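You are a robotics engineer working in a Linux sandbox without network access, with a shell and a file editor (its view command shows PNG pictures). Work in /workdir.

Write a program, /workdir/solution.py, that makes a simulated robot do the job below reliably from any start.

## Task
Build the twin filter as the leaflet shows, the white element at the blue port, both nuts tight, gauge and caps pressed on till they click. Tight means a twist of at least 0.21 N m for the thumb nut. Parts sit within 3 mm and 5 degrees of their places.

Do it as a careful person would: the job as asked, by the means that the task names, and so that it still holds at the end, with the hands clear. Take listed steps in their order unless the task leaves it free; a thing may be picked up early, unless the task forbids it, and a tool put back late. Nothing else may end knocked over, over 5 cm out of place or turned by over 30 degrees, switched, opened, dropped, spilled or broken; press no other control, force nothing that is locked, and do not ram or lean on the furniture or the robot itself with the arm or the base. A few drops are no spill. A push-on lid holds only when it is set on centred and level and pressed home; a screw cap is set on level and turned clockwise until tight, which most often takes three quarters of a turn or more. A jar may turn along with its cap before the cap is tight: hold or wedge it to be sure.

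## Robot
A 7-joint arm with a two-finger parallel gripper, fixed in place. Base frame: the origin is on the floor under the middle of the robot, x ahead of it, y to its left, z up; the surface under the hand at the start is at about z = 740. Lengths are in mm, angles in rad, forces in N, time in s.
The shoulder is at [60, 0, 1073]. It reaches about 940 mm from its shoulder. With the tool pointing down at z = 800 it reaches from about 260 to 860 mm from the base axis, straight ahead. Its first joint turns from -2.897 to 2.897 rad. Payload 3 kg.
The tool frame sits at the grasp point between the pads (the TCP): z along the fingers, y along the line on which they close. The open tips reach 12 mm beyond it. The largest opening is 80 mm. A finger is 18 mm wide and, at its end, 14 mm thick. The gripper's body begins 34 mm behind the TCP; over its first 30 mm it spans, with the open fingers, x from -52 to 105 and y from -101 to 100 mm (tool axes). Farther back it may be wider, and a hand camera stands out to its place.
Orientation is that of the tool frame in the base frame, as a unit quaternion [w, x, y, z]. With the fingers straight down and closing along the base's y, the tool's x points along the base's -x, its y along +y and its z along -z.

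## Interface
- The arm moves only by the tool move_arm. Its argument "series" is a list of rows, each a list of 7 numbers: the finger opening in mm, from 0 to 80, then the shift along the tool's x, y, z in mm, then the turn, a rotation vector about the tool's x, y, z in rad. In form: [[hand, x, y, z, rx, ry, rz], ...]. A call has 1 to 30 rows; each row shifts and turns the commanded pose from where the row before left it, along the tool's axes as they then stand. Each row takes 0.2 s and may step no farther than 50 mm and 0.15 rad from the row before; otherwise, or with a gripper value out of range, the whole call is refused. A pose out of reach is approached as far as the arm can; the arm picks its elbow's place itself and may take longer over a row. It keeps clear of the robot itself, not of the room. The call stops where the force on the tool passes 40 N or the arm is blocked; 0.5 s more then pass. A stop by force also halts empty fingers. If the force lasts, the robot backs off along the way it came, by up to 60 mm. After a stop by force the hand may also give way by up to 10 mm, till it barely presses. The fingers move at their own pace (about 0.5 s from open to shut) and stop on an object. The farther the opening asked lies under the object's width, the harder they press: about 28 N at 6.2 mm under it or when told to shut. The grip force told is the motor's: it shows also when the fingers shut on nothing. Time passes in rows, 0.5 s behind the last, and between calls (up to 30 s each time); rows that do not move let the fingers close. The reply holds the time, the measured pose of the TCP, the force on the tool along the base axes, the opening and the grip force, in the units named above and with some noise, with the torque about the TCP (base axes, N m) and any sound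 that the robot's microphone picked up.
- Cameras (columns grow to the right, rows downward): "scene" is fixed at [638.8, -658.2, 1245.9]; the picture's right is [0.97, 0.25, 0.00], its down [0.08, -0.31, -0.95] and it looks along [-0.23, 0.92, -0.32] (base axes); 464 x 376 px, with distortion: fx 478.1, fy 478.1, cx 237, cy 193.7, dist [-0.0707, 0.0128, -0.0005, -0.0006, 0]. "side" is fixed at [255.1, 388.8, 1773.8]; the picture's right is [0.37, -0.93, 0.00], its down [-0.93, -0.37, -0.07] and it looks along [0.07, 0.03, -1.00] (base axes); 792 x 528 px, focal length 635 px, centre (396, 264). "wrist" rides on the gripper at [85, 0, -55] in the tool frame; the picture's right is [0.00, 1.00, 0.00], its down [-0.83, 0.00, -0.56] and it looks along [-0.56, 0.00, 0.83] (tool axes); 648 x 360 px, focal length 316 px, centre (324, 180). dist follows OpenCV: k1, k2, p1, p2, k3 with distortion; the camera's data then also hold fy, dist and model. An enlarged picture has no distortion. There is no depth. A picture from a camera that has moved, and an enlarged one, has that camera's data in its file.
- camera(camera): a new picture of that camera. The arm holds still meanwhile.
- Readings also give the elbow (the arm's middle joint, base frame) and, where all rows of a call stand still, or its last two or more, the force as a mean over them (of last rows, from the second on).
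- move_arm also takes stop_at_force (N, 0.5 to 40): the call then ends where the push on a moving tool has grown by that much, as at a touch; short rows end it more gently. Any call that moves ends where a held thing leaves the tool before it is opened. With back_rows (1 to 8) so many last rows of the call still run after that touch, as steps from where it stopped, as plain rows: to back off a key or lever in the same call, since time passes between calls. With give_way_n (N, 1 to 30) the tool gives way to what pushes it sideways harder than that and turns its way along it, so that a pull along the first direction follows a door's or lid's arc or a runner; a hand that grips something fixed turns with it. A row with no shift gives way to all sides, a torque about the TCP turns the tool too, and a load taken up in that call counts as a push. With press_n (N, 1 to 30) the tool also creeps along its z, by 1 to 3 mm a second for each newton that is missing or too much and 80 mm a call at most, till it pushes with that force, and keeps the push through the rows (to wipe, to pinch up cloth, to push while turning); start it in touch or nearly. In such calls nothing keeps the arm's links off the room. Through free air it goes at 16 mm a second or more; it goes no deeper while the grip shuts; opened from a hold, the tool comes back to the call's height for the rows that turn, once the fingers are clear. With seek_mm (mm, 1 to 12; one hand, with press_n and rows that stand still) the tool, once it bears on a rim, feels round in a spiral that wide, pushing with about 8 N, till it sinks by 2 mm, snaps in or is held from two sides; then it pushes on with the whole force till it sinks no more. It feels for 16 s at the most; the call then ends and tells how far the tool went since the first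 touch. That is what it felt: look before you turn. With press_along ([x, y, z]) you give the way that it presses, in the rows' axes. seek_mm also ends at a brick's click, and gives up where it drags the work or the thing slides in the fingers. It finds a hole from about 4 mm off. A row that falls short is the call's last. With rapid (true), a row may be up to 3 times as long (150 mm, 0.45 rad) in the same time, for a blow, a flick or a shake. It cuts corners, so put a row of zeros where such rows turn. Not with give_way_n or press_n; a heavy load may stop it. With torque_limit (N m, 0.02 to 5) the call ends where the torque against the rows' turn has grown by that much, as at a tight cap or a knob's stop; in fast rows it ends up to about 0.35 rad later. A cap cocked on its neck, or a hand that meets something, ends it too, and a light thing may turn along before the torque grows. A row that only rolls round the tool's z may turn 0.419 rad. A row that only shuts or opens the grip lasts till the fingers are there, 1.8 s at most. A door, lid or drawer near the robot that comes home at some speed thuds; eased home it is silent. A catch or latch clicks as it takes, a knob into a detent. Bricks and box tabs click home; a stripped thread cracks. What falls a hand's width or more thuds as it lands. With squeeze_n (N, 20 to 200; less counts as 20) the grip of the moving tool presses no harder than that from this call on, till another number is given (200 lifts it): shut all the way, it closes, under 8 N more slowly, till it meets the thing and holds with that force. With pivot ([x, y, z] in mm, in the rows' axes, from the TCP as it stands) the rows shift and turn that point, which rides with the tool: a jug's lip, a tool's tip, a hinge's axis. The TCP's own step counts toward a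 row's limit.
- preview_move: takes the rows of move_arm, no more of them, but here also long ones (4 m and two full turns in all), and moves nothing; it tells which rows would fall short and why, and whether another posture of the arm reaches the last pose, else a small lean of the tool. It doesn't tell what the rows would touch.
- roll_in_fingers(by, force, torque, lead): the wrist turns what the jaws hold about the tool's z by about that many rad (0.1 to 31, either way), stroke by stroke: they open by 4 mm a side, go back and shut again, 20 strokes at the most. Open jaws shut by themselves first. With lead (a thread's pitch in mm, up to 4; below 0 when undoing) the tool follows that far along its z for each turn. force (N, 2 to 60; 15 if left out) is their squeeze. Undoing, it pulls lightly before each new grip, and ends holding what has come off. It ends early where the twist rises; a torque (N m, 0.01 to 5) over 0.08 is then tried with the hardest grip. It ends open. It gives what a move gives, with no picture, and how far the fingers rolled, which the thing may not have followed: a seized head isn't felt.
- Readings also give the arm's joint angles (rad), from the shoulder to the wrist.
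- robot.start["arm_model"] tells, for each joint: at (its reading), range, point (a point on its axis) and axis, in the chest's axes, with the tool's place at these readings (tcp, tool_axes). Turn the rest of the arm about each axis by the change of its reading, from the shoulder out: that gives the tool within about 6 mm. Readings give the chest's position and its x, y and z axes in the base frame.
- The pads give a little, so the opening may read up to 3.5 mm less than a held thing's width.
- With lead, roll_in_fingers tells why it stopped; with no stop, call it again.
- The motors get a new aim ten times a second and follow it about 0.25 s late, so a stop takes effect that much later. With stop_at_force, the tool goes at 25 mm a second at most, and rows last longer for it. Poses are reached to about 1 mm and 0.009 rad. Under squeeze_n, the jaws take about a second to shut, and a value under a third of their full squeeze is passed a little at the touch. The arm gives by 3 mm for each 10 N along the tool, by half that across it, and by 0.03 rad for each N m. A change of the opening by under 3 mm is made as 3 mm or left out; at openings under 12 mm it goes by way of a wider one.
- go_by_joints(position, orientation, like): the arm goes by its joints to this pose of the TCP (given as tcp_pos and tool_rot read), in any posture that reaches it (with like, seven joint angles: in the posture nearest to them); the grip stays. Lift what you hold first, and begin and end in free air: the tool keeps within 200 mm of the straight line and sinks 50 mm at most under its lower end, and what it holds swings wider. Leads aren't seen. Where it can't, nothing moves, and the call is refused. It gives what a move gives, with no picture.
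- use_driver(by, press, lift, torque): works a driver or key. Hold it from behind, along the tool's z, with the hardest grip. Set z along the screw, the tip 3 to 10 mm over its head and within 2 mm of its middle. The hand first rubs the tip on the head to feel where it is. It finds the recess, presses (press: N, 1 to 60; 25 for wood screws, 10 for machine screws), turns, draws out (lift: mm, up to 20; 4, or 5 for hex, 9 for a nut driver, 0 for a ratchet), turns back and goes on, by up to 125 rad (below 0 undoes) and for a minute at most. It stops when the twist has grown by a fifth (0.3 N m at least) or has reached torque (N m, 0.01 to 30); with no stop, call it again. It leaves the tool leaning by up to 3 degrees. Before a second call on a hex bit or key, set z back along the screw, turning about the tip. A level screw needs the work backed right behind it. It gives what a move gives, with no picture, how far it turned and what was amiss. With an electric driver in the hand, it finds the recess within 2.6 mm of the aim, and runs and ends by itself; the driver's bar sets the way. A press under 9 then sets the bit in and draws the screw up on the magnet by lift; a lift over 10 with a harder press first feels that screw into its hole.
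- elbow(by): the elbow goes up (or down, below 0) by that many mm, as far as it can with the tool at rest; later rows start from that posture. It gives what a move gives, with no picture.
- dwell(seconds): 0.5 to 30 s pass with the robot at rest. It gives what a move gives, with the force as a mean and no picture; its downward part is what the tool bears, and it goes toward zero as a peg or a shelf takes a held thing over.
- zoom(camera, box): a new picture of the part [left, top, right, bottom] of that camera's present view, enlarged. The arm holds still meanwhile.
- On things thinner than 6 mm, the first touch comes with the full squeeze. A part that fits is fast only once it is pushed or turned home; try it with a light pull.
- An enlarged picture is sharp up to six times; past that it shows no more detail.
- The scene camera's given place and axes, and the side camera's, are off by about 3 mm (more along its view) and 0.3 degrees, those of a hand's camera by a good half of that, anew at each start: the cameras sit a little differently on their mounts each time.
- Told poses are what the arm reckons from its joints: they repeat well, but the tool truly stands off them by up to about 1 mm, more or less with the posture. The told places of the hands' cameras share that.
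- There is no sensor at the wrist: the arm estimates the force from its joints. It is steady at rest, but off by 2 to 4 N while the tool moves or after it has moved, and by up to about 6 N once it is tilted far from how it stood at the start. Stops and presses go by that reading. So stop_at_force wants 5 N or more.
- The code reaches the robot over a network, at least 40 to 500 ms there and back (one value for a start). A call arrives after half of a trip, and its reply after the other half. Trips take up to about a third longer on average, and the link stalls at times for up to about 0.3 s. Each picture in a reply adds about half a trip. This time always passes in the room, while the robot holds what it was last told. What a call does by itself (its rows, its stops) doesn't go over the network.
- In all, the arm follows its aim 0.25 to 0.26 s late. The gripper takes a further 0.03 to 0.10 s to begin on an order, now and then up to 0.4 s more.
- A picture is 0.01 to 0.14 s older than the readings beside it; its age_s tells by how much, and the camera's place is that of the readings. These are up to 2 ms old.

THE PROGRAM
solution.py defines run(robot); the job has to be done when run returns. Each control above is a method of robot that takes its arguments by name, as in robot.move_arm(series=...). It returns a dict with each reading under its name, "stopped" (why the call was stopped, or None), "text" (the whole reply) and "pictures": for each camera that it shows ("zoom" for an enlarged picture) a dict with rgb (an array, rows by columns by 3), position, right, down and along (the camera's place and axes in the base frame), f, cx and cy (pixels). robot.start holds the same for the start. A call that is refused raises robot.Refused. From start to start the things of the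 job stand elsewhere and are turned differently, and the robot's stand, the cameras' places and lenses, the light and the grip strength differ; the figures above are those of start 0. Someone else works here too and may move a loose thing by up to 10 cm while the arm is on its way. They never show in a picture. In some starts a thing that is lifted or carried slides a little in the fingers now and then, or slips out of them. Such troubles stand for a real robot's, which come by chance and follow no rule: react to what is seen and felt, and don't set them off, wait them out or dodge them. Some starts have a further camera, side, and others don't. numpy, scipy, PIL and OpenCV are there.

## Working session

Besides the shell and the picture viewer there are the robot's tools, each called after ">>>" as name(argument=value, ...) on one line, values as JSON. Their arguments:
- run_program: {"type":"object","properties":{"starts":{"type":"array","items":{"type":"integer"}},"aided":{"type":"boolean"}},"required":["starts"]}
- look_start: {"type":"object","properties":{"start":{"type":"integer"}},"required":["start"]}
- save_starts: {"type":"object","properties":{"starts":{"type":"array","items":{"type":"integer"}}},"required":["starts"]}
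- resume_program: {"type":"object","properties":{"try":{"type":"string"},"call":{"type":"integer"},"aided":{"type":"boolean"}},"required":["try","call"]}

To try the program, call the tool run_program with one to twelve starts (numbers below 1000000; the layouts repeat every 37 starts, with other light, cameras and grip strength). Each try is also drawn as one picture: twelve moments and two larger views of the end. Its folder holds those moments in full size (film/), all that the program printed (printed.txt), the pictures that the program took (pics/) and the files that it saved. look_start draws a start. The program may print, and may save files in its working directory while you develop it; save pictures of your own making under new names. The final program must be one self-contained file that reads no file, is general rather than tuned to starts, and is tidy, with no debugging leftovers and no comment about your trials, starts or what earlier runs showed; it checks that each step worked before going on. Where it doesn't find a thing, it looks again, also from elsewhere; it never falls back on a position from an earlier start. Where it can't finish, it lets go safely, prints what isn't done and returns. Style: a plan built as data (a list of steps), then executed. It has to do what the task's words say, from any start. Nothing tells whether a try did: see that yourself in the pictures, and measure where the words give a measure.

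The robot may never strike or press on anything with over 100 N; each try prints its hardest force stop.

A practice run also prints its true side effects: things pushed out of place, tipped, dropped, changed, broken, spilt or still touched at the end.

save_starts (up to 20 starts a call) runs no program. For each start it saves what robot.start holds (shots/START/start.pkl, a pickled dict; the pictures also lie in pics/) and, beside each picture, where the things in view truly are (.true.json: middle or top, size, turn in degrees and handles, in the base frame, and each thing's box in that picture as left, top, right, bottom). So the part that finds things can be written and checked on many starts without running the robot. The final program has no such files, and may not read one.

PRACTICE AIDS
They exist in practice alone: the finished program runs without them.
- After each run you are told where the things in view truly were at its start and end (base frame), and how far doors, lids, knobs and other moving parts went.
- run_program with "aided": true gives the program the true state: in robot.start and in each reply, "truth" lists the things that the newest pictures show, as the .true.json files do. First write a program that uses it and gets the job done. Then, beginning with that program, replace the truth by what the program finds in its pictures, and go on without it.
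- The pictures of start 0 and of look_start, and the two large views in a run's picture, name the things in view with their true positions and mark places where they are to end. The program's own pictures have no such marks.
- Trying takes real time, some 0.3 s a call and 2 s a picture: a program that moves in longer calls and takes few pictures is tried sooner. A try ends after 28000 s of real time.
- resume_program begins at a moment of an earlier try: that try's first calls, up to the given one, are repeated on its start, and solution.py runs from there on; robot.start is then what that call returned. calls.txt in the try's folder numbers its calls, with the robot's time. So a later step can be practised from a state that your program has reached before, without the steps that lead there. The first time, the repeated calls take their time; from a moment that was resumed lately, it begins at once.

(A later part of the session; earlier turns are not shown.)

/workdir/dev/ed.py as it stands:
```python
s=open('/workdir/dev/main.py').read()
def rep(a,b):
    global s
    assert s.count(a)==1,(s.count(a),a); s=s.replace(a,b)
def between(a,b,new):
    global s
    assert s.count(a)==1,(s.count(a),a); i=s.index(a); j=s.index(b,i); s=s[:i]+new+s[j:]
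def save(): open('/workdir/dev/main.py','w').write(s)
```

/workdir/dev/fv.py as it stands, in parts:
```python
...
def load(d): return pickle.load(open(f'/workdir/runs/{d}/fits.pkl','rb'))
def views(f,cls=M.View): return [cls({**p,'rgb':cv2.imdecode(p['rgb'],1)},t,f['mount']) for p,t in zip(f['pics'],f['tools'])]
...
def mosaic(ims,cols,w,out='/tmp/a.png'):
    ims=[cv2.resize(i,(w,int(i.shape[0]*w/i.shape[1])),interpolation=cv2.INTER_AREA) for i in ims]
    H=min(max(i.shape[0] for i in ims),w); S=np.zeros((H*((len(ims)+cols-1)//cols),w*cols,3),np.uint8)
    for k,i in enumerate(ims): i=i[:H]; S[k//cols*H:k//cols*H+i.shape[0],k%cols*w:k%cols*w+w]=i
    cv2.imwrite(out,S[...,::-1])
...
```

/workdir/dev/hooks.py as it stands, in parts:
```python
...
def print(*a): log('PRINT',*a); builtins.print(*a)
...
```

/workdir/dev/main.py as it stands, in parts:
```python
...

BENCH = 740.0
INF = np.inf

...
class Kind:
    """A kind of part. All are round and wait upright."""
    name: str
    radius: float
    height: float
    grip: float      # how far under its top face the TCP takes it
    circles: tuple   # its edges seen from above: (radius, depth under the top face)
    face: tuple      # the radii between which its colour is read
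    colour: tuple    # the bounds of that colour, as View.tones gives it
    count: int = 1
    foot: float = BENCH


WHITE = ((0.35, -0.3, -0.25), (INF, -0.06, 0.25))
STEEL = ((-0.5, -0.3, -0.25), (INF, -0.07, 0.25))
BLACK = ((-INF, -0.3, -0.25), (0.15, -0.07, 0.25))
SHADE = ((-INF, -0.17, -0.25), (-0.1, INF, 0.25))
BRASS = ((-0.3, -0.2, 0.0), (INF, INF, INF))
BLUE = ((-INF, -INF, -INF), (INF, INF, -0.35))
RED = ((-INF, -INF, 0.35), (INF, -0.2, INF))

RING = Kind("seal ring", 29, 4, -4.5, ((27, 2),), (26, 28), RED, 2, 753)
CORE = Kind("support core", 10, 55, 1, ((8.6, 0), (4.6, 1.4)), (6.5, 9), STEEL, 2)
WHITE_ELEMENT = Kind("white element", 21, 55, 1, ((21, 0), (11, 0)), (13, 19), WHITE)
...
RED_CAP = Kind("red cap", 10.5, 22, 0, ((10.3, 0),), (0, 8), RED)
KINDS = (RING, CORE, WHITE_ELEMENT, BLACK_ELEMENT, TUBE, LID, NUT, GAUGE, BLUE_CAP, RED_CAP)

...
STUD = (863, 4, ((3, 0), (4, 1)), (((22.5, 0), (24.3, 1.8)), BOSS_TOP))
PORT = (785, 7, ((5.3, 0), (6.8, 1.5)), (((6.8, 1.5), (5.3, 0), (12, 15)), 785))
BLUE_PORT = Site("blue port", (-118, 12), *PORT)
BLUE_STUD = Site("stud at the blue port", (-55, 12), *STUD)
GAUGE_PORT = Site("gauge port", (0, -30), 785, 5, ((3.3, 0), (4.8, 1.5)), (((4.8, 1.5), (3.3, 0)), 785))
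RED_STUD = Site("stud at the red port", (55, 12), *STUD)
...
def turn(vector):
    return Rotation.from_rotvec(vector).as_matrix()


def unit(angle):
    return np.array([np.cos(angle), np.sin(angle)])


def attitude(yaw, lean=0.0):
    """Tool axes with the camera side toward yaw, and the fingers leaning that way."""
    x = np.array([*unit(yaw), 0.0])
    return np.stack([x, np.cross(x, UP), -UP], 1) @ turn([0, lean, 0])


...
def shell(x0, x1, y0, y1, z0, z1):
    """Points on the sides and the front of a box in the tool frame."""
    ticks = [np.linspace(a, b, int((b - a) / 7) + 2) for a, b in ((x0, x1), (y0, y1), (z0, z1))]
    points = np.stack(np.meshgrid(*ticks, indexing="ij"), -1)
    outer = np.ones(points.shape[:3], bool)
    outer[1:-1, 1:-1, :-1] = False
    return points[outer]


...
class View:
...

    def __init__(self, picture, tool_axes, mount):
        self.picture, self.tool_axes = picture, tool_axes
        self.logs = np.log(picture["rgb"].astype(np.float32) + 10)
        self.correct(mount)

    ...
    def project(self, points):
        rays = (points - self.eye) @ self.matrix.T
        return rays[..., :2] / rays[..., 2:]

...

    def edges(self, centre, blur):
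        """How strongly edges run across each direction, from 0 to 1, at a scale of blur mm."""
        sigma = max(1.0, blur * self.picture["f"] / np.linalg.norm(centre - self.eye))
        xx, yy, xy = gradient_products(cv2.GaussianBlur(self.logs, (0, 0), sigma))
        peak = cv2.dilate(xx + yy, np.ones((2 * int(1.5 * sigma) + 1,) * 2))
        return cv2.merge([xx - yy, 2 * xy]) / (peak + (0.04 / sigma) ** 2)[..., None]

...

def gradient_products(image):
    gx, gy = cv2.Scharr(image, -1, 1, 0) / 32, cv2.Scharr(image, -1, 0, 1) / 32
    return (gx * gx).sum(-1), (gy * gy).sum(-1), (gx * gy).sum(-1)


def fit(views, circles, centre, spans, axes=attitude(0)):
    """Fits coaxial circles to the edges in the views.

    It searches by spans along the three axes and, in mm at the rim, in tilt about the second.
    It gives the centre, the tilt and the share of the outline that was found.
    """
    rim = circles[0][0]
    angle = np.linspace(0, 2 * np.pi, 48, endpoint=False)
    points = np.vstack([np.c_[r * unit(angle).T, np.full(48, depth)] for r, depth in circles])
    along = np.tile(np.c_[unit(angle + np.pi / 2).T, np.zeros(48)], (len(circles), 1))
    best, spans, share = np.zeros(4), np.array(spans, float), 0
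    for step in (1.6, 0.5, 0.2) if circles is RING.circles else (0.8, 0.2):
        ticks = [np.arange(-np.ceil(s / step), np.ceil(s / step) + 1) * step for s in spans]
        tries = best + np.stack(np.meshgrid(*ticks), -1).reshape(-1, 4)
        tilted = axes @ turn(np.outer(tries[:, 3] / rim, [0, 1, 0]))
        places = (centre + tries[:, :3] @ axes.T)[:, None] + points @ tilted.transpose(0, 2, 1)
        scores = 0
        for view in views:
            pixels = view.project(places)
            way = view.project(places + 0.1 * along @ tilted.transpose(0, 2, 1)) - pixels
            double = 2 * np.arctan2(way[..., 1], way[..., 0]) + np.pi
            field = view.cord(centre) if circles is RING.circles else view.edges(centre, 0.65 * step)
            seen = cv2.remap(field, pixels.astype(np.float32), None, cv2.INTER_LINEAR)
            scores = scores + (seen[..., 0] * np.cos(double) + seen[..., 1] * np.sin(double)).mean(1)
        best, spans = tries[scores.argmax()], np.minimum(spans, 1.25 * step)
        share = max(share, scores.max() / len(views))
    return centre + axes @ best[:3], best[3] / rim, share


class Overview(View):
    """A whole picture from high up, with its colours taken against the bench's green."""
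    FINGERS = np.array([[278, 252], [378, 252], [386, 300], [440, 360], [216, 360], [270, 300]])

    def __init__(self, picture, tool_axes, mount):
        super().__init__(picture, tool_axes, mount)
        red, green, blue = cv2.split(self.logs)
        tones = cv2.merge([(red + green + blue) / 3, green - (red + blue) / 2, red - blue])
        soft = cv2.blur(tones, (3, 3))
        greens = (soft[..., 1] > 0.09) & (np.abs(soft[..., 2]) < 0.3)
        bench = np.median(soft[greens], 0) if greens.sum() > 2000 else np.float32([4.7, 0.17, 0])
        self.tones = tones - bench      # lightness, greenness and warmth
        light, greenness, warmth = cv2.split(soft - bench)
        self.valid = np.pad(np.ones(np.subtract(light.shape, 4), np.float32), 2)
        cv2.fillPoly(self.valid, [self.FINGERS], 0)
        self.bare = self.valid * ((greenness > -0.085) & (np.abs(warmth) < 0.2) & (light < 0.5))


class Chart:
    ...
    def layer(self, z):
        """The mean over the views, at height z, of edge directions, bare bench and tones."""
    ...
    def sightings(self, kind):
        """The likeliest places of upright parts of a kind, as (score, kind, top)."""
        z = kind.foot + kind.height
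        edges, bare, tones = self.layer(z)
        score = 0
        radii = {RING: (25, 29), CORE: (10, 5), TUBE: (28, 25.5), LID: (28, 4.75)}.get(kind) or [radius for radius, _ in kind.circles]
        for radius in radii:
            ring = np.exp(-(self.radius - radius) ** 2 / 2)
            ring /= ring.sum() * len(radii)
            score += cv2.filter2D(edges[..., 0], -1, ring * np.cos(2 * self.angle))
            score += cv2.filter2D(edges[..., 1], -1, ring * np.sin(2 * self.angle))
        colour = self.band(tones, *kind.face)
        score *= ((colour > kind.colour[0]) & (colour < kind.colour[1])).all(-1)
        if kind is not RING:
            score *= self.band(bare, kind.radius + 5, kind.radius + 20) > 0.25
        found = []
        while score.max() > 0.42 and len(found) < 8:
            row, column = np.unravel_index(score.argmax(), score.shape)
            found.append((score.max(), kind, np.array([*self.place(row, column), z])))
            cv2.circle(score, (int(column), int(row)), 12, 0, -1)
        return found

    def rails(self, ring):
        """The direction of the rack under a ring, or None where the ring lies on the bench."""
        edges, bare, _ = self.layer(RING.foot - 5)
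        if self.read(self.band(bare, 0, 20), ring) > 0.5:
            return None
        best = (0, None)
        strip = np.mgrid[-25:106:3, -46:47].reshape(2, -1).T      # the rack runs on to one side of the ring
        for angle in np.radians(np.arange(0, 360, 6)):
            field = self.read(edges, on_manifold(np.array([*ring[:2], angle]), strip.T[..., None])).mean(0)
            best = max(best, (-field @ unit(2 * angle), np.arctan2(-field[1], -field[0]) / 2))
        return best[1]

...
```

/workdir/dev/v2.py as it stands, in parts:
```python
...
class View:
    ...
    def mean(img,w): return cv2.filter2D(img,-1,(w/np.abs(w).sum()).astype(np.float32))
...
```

```bash
cd /workdir; ls runs/016_start5/film | tail -5; python - <<'E'
import json,glob
f=glob.glob('/workdir/shots/5/pics/*.true.json')[0]
for t in json.load(open(f))['things'][:16]:
    print({k:v for k,v in t.items() if k not in('box',)})
E
cd dev; python - <<'E'
from fv import *
F=load('016_start5')
S=[f for f in F if f['who']=='survey'][1]
ims=[]
for v in views(S):
    u=v.project(np.array([509,-75,750.]))
    if 30<u[0]<618 and 30<u[1]<330: ims.append(cv2.resize(v.picture['rgb'][int(u[1])-30:int(u[1])+30,int(u[0])-45:int(u[0])+45],None,fx=4,fy=4,interpolation=cv2.INTER_CUBIC))
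mosaic(ims,4,360)
E
```

```text
07_145s.png
08_175s.png
09_195s.png
10_237s.png
11_262s.png
{'name': 'filter manifold', 'centre': [524.0, 137.0, 802.0], 'size': [290.0, 100.0, 123.0], 'yaw': -91.0, 'tilt': 0, 'foot_top_z': [740.0, 863.0]}
{'name': 'seal ring', 'centre': [664.0, 131.0, 755.0], 'size': [58.0, 58.0, 4.0], 'yaw': -107.0, 'tilt': 0, 'foot_top_z': [753.0, 757.0]}
{'name': 'support core', 'centre': [406.0, 221.0, 767.0], 'size': [20.0, 20.0, 55.0], 'yaw': 2.0, 'tilt': 0, 'foot_top_z': [740.0, 795.0]}
{'name': 'white filter element', 'centre': [595.0, -117.0, 767.0], 'size': [42.0, 42.0, 55.0], 'yaw': 120.0, 'tilt': 0, 'foot_top_z': [740.0, 795.0]}
{'name': 'polished tube', 'centre': [713.0, 330.0, 775.0], 'size': [56.0, 56.0, 70.0], 'yaw': 18.0, 'tilt': 0, 'foot_top_z': [740.0, 810.0]}
{'name': 'tube lid', 'centre': [496.0, 477.0, 748.0], 'size': [56.0, 56.0, 16.0], 'yaw': -12.0, 'tilt': 0, 'foot_top_z': [740.0, 756.0]}
{'name': 'seal ring', 'centre': [640.0, 56.0, 755.0], 'size': [58.0, 58.0, 4.0], 'yaw': -107.0, 'tilt': 0, 'foot_top_z': [753.0, 757.0]}
{'name': 'support core', 'centre': [467.0, -79.0, 767.0], 'size': [20.0, 20.0, 55.0], 'yaw': 36.0, 'tilt': 0, 'foot_top_z': [740.0, 795.0]}
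{'name': 'black filter element', 'centre': [481.0, 341.0, 767.0], 'size': [42.0, 42.0, 55.0], 'yaw': -32.0, 'tilt': 0, 'foot_top_z': [740.0, 795.0]}
{'name': 'polished tube', 'centre': [698.0, -325.0, 775.0], 'size': [56.0, 56.0, 70.0], 'yaw': 119.0, 'tilt': 0, 'foot_top_z': [740.0, 810.0]}
{'name': 'tube lid', 'centre': [409.0, -203.0, 748.0], 'size': [56.0, 56.0, 16.0], 'yaw': 41.0, 'tilt': 0, 'foot_top_z': [740.0, 756.0]}
{'name': 'thumb nut', 'centre': [630.0, 308.0, 749.0], 'size': [30.0, 30.0, 17.0], 'yaw': -116.0, 'tilt': 0, 'foot_top_z': [740.0, 757.0]}
{'name': 'blue port cap', 'centre': [648.0, 227.0, 751.0], 'size': [21.0, 21.0, 22.0], 'yaw': -1.0, 'tilt': 0, 'foot_top_z': [740.0, 762.0]}
{'name': 'thumb nut', 'centre': [755.0, -124.0, 749.0], 'size': [30.0, 30.0, 17.0], 'yaw': 49.0, 'tilt': 0, 'foot_top_z': [740.0, 757.0]}
{'name': 'red port cap', 'centre': [636.0, -30.0, 751.0], 'size': [21.0, 21.0, 22.0], 'yaw': 132.0, 'tilt': 0, 'foot_top_z': [740.0, 762.0]}
{'name': 'pressure gauge', 'centre': [512.0, -253.0, 756.0], 'size': [38.0, 38.0, 33.0], 'yaw': 105.0, 'tilt': 0, 'foot_top_z': [740.0, 773.0]}
```

View /tmp/a.png

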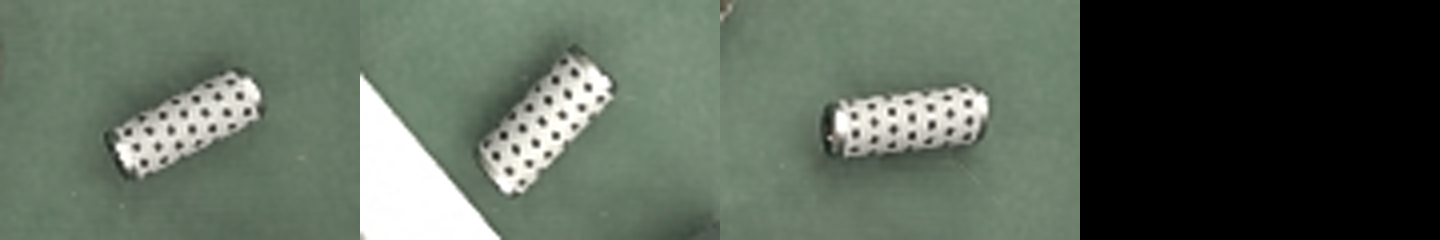

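```bash
cd /workdir/dev; cp main.py main_v1.py; cat > e10.py <<'E'
from ed import *
between('''    grip: float      # how far''','''WHITE = ((''','''    grip: float      # how far under its top face the TCP takes it
    profile: tuple   # its edges in section, from the top round to the bottom: (radius, depth)
    rims: tuple      # the radii of the edges that show from afar
    face: tuple      # the radii between which its colour is read
    colour: tuple    # the bounds of that colour, as Overview.tones gives it
    count: int = 1

    @property
    def circles(self):
        """The edges of its top face."""
        return tuple(edge for edge in self.profile if edge[1] < 2.5)


def both_ends(height, *edges):
    return edges + tuple((radius, height - depth) for radius, depth in edges[::-1])


''')
between('RING = Kind(','KINDS = (','''ELEMENT = (21, 55, 1, both_ends(55, (10.6, 1), (11.8, 0), (21, 0.5)), (21, 11), (13, 19))
CAP = (10.5, 22, 0, ((8.5, 0), (10.5, 2), (10.5, 22), (7, 22)), (10.3,), (0, 8))

RING = Kind("seal ring", 29, 4, -4.5, ((27, 2),), (25, 29), (26, 28), RED, 2)
CORE = Kind("support core", 10, 55, 1, both_ends(55, (4.6, 1.4), (5.8, 0), (8.8, 0), (10, 1.4)),
            (10, 5), (6.5, 9), STEEL, 2)
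WHITE_ELEMENT = Kind("white element", *ELEMENT, WHITE)
BLACK_ELEMENT = Kind("black element", *ELEMENT, BLACK)
TUBE = Kind("tube", 28, 70, 6, both_ends(70, (25, 1.3), (25.8, 0), (28, 0.7)), (28, 25.5), (0, 22), SHADE, 2)
LID = Kind("lid", 28, 16, -4.5, ((4.6, 1), (27, 0), (28, 1), (28, 9), (24.5, 9), (24.5, 16), (4.6, 16)),
           (28, 4.75), (8, 25), STEEL, 2)
NUT = Kind("thumb nut", 15, 17, 2, ((4.2, 0), (14, 0), (15, 1), (15, 11), (9, 11), (9, 17), (4.2, 17)),
           (15, 4), (7, 13), BRASS, 2)
GAUGE = Kind("gauge", 19, 33, 0, ((17, 0), (19, 1.8), (19, 16), (10, 16), (10, 33), (5, 33)),
             (19, 16.5), (0, 13), WHITE)
BLUE_CAP = Kind("blue cap", *CAP, BLUE)
RED_CAP = Kind("red cap", *CAP, RED)
''')
rep("BENCH = 740.0\n","BENCH, RACK_TOP = 740.0, 753.0\n")
rep("(((6.8, 1.5), (5.3, 0), (12, 15)), 785))","(((5.3, 0), (6.8, 1.5), (12, 15)), 785))")
rep("(((4.8, 1.5), (3.3, 0)), 785))","(((3.3, 0), (4.8, 1.5)), 785))")
rep('''    def __init__(self, picture, tool_axes, mount):
        self.picture, self.tool_axes = picture, tool_axes
''','''    def __init__(self, picture, tool_axes, mount):
        self.picture, self.tool_axes, self.fields = picture, tool_axes, {}
''')
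between('    def edges(self, centre, blur):','def gradient_products','''    def field(self, point, blur, cord):
        """How strongly edges, or a ring's red cord, run across each direction, at a scale of blur mm."""
        if (blur, cord) not in self.fields:
            scale = self.picture["f"] / np.linalg.norm(point - self.eye)
            self.fields[blur, cord] = self.cord(2.3 * scale) if cord else self.edges(max(1.0, blur * scale))
        return self.fields[blur, cord]

    def edges(self, sigma):
        xx, yy, xy = gradient_products(cv2.GaussianBlur(self.logs, (0, 0), sigma))
        peak = cv2.dilate(xx + yy, np.ones((2 * int(1.5 * sigma) + 1,) * 2))
        return cv2.merge([xx - yy, 2 * xy]) / (peak + (0.04 / sigma) ** 2)[..., None]

    def cord(self, sigma):
        red = cv2.GaussianBlur(np.clip((self.logs[..., 0] - self.logs[..., 1] - 0.3) * 5, 0, 1), (0, 0), sigma)
        xx, yy, xy = (cv2.Sobel(red, -1, *order) / 4 for order in ((2, 0), (0, 2), (1, 1)))
        return cv2.merge([yy - xx, -2 * xy]) * sigma ** 2 / 0.45


''')
between('def fit(views','class Overview','''def outline(profile, eye):
    """Points on the edges of a round thing that show from eye, and the edges' directions (its own frame)."""
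    out = unit(np.linspace(0, 2 * np.pi, 40, endpoint=False)).T
    section = [(0, profile[0][1]), *profile, (0, profile[-1][1])]
    points, along, faces = [], [], []
    for (r0, d0), (r1, d1) in zip(section, section[1:]):
        faces.append((d1 - d0) * (out @ eye[:2] - r0) - (r1 - r0) * (eye[2] - d0) > 0)
        if r0 == r1 and r0 < np.hypot(*eye[:2]):        # a wall shows by its two sides
            for side in (-1, 1):
                angle = np.arctan2(eye[1], eye[0]) + side * np.arccos(r0 / np.hypot(*eye[:2]))
                depths = np.arange(d0 + 0.7, d1, 1.5)
                points += [[*(r0 * unit(angle)), depth] for depth in depths]
                along += [[0, 0, 1]] * len(depths)
    for (radius, depth), before, after in zip(profile, faces, faces[1:]):
        points += [[radius * x, radius * y, depth] for x, y in out[before | after]]
        along += [[-y, x, 0] for x, y in out[before | after]]
    return np.array(points), np.array(along)


def agreement(views, profile, axes, tops, blur):
    """The share of a round thing's outline that the views show, for each of these places of its top."""
    middle, shares = tops.mean(0), 0
    for view in views:
        points, along = (part @ axes.T for part in outline(profile, (view.eye - middle) @ axes))
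        way = view.project(middle + points + 0.1 * along) - view.project(middle + points)
        across = np.float32(-unit(2 * np.arctan2(way[:, 1], way[:, 0])).T)
        rays = np.float32((tops - view.eye) @ view.matrix.T)[:, None] + np.float32(points @ view.matrix.T)
        field = view.field(middle, blur, profile == RING.profile)
        seen = cv2.remap(field, rays[..., :2] / rays[..., 2:], None, cv2.INTER_LINEAR)
        shares = shares + seen.reshape(len(tops), -1) @ across.ravel() / len(points)
    return shares / len(views)


def ticks(span, step):
    return np.arange(-np.ceil(span / step), np.ceil(span / step) + 1) * step


def lattice(spans, step):
    return np.stack(np.meshgrid(*(ticks(span, step) for span in spans)), -1).reshape(-1, len(spans))


def fit(views, profile, top, spans, axes=attitude(0), lean=0.0):
    """Fits a round thing to the views, and gives the middle of its top, its lean and the share seen.

    It searches by spans along the three axes and, in mm at its far edge, in lean about the second.
    """
    size, spans, best = np.hypot(*np.max(profile, 0)), np.array(spans, float), 0
    for step in (1.6, 0.5, 0.2) if profile == RING.profile else (0.8, 0.2):
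        tops, leans = top + lattice(spans[:3], step) @ axes.T, lean + ticks(spans[3], step) / size
        shares = np.array([agreement(views, profile, axes @ turn([0, one, 0]), tops, 0.65 * step) for one in leans])
        i, j = np.unravel_index(shares.argmax(), shares.shape)
        top, lean, best, spans = tops[j], leans[i], max(best, shares.max()), np.minimum(spans, 1.25 * step)
    return top, lean, best


''')
rep('''        z = kind.foot + kind.height
''','''        z = (RACK_TOP if kind is RING else BENCH) + kind.height
''')
between("        radii = {RING","            ring = np.exp","        for radius in kind.rims:\n")
rep("ring /= ring.sum() * len(radii)","ring /= ring.sum() * len(kind.rims)")
rep("self.layer(RING.foot - 5)","self.layer(RACK_TOP - 5)")
rep('''    ticks = [np.linspace(a, b, int((b - a) / 7) + 2) for a, b in ((x0, x1), (y0, y1), (z0, z1))]
    points = np.stack(np.meshgrid(*ticks, indexing="ij"), -1)''','''    sides = [np.linspace(a, b, int((b - a) / 7) + 2) for a, b in ((x0, x1), (y0, y1), (z0, z1))]
    points = np.stack(np.meshgrid(*sides, indexing="ij"), -1)''')
import ed
ed.s=ed.s.replace("circles[0][0]","max(circles)[0]")
save()
E
python e10.py; cat > t1.py <<'E'
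from fv import *
import time,collections
runs=['015_start5','015_start0','016_start1','016_start7','016_start14']
K={(9,55):M.CORE,(21,55):M.WHITE_ELEMENT,(28,70):M.TUBE,(28,16):M.LID,(15,17):M.NUT,(19,33):M.GAUGE,(10,22):M.BLUE_CAP}
out=collections.defaultdict(list)
for d in runs:
    F=load(d)
    for i,(a,b,c) in enumerate(zip(F,F[1:],F[2:])):
        if a['who']==b['who']=='find' and c['who']=='_see' and a['circles']==b['circles'] and len(a['circles'])+(a['circles'][0][0]<11)>1:
            r=round(a['circles'][0][0]); k=K[(28 if r==27 else r,round(a['centre'][2]-740))]
            p1,_,s1=M.fit(views(a),k.circles,a['centre'],(8,8,0,0)); p2,_,s2=M.fit(views(b),k.circles,p1,(4,4,0,0))
            q1,_,t1=M.fit(views(a),k.profile,a['centre'],(8,8,0,0))
            row=[s1,s2,np.linalg.norm(p1-p2),t1,np.linalg.norm(p1-q1)]
            for e in (F[i+3],F[i+5] if i+5<len(F) and F[i+5]['who']=='_see' else F[i+3]):
                t0=time.time(); v=views(e); p,l,s=M.fit(v,k.profile,e['centre'],(6,0,8,7),e['axes']); dd=(p-e['centre'])@e['axes']
                s0=M.fit(v,k.profile,e['centre'],(1.5,0,1.5,1),e['axes'])[2]
                row+=[dd[0],dd[2],l,s,s0]
            out[k.name].append(row)
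for k,v in out.items(): print(k); print(np.array(v)[:7])
print(time.time()-t0)
E
python t1.py
```

```text
support core
[[ 0.67  0.75  0.4   0.6   0.   -2.4   1.2   0.    0.52  0.52 -3.    1.8   0.01  0.37  0.37]
 [ 0.58  0.74  0.45  0.56  0.   -1.6   1.4  -0.01  0.5   0.5   0.2   0.    0.01  0.46  0.46]
 [ 0.58  0.64  0.45  0.53  0.2   2.2  -1.6   0.03  0.27  0.27 -2.6   1.6  -0.01  0.42  0.42]
 [ 0.53  0.67  0.63  0.5   0.2  -4.    1.8   0.01  0.33  0.31 -2.2   1.8   0.    0.33  0.33]
 [ 0.59  0.63  0.2   0.56  0.   -4.    1.6  -0.01  0.3   0.28 -4.    1.8  -0.02  0.32  0.3 ]
 [ 0.52  0.71  0.45  0.53  0.   -5.6   3.6  -0.05  0.38  0.31 -6.    4.2  -0.05  0.32  0.26]
 [ 0.51  0.59  0.    0.53  0.   -2.    1.4  -0.    0.4   0.39 -2.6   1.6   0.    0.36  0.36]]
white element
[[ 0.74  0.65  0.28  0.7   0.   -0.8   0.2  -0.01  0.63  0.63 -2.4   1.8  -0.02  0.45  0.45]
 [ 0.68  0.73  0.2   0.71  0.   -0.4   0.2   0.    0.61  0.61 -2.6   1.4  -0.03  0.5   0.5 ]
 [ 0.65  0.67  0.6   0.63  0.    0.2  -1.    0.    0.54  0.54 -3.4   1.4  -0.02  0.4   0.36]
 [ 0.52  0.54  0.85  0.56  0.    0.6  -1.2   0.    0.55  0.55  1.2  -1.4   0.01  0.42  0.42]
 [ 0.73  0.69  0.45  0.66  0.   -1.8   1.2  -0.02  0.49  0.48 -2.8   2.   -0.03  0.45  0.44]
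 [ 0.67  0.63  0.72  0.61  0.2   0.2  -0.8   0.01  0.48  0.48 -6.    3.6  -0.02  0.35  0.3 ]
 [ 0.71  0.69  0.45  0.7   0.   -0.6   0.6   0.01  0.6   0.6  -1.4   0.4   0.02  0.55  0.55]]
tube
[[ 0.68  0.71  0.2   0.52  0.2  -0.2  -0.2   0.01  0.37  0.37 -2.2   1.4   0.02  0.36  0.36]
 [ 0.69  0.61  0.45  0.56  0.    0.2   0.2   0.    0.35  0.35 -0.4   0.2   0.    0.4   0.4 ]
 [ 0.64  0.48  1.46  0.47  0.   -1.8   1.    0.01  0.35  0.35 -0.8  -0.8  -0.    0.44  0.44]
 [ 0.56  0.5   1.28  0.47  0.2  -0.2  -1.   -0.01  0.37  0.37 -1.2   0.2  -0.01  0.33  0.33]
 [ 0.65  0.66  0.2   0.45  0.2   1.   -1.2  -0.    0.34  0.34 -4.4   5.    0.04  0.28  0.27]
 [ 0.66  0.66  0.4   0.48  0.   -1.8   1.8   0.02  0.36  0.36 -2.4   1.6   0.03  0.32  0.32]
 [ 0.63  0.63  0.    0.5   0.   -0.4   0.2  -0.01  0.43  0.43 -0.8   0.4   0.    0.44  0.44]]
lid
[[ 0.66  0.68  0.2   0.49  0.   -1.2   0.4  -0.03  0.46  0.46 -0.8  -0.8  -0.04  0.36  0.36]
 [ 0.63  0.59  1.2   0.49  0.   -1.8   0.   -0.04  0.45  0.45 -2.6   0.2  -0.04  0.38  0.36]
 [ 0.68  0.61  0.45  0.52  0.   -2.6   2.2  -0.03  0.35  0.34 -4.    2.6  -0.03  0.27  0.25]
 [ 0.62  0.69  0.2   0.48  0.   -1.8   0.6  -0.06  0.35  0.34 -3.    2.4  -0.03  0.29  0.28]
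 [ 0.63  0.66  0.45  0.5   0.   -1.4   1.   -0.02  0.46  0.45 -0.6   0.2   0.04  0.4   0.4 ]
 [ 0.7   0.64  0.63  0.51  0.   -1.4   1.2  -0.01  0.44  0.44 -1.4   0.8   0.03  0.37  0.37]
 [ 0.69  0.67  0.4   0.53  0.   -1.2  -0.2   0.03  0.45  0.45 -2.    0.4   0.02  0.42  0.41]]
thumb nut
[[ 0.56  0.68  0.6   0.41  0.   -0.6   0.4  -0.01  0.41  0.41  0.    0.4   0.    0.29  0.29]
 [ 0.58  0.67  0.28  0.42  0.   -1.6   0.6  -0.01  0.51  0.51 -1.    0.    0.    0.5   0.5 ]
 [ 0.6   0.69  0.8   0.4   0.2  -0.    0.2   0.04  0.45  0.45 -1.    1.    0.02  0.45  0.45]
 [ 0.61  0.66  0.2   0.42  0.   -0.2   0.2   0.02  0.45  0.45 -1.    0.8   0.01  0.44  0.44]
 [ 0.63  0.73  0.2   0.47  0.    0.2   0.2   0.03  0.45  0.45 -1.8   1.    0.    0.47  0.47]
 [ 0.65  0.67  0.28  0.65  0.    1.4  -1.6   0.06  0.35  0.35  1.2  -2.    0.06  0.33  0.33]
 [ 0.62  0.71  0.8   0.46  0.   -1.6   1.2   0.01  0.34  0.34 -1.4   0.6   0.    0.44  0.44]]
gauge
[[ 0.76  0.65  0.45  0.52  0.    2.6  -2.    0.03  0.3   0.3   1.4  -2.    0.04  0.29  0.29]
 [ 0.78  0.69  0.4   0.45  0.    2.2  -1.8   0.04  0.31  0.31  1.8  -2.4   0.04  0.31  0.31]
 [ 0.86  0.78  0.    0.86  0.    0.2   0.2  -0.17  0.45  0.34  0.4  -2.   -0.17  0.43  0.33]
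 [ 0.78  0.65  0.2   0.52  0.   -3.8   2.2  -0.02  0.3   0.27  2.2  -1.6   0.03  0.27  0.26]]
blue cap
[[ 0.67  0.65  0.63  0.68  0.   -0.8   0.2   0.    0.51  0.51 -6.6   4.4  -0.05  0.36  0.32]
 [ 0.75  0.71  0.45  0.76  0.   -7.2   6.2  -0.32  0.4   0.31 -1.6   1.6   0.    0.36  0.36]
 [ 0.81  0.62  0.45  0.83  0.   -0.4   0.4   0.    0.56  0.56 -0.8   1.    0.    0.53  0.53]
 [ 0.79  0.63  0.28  0.82  0.2  -0.2   0.2   0.    0.53  0.53 -1.    1.   -0.01  0.63  0.63]
 [ 0.77  0.56  0.45  0.77  0.    0.4  -0.6   0.01  0.42  0.42  0.4  -0.6   0.01  0.42  0.42]]
0.09847807884216309
```

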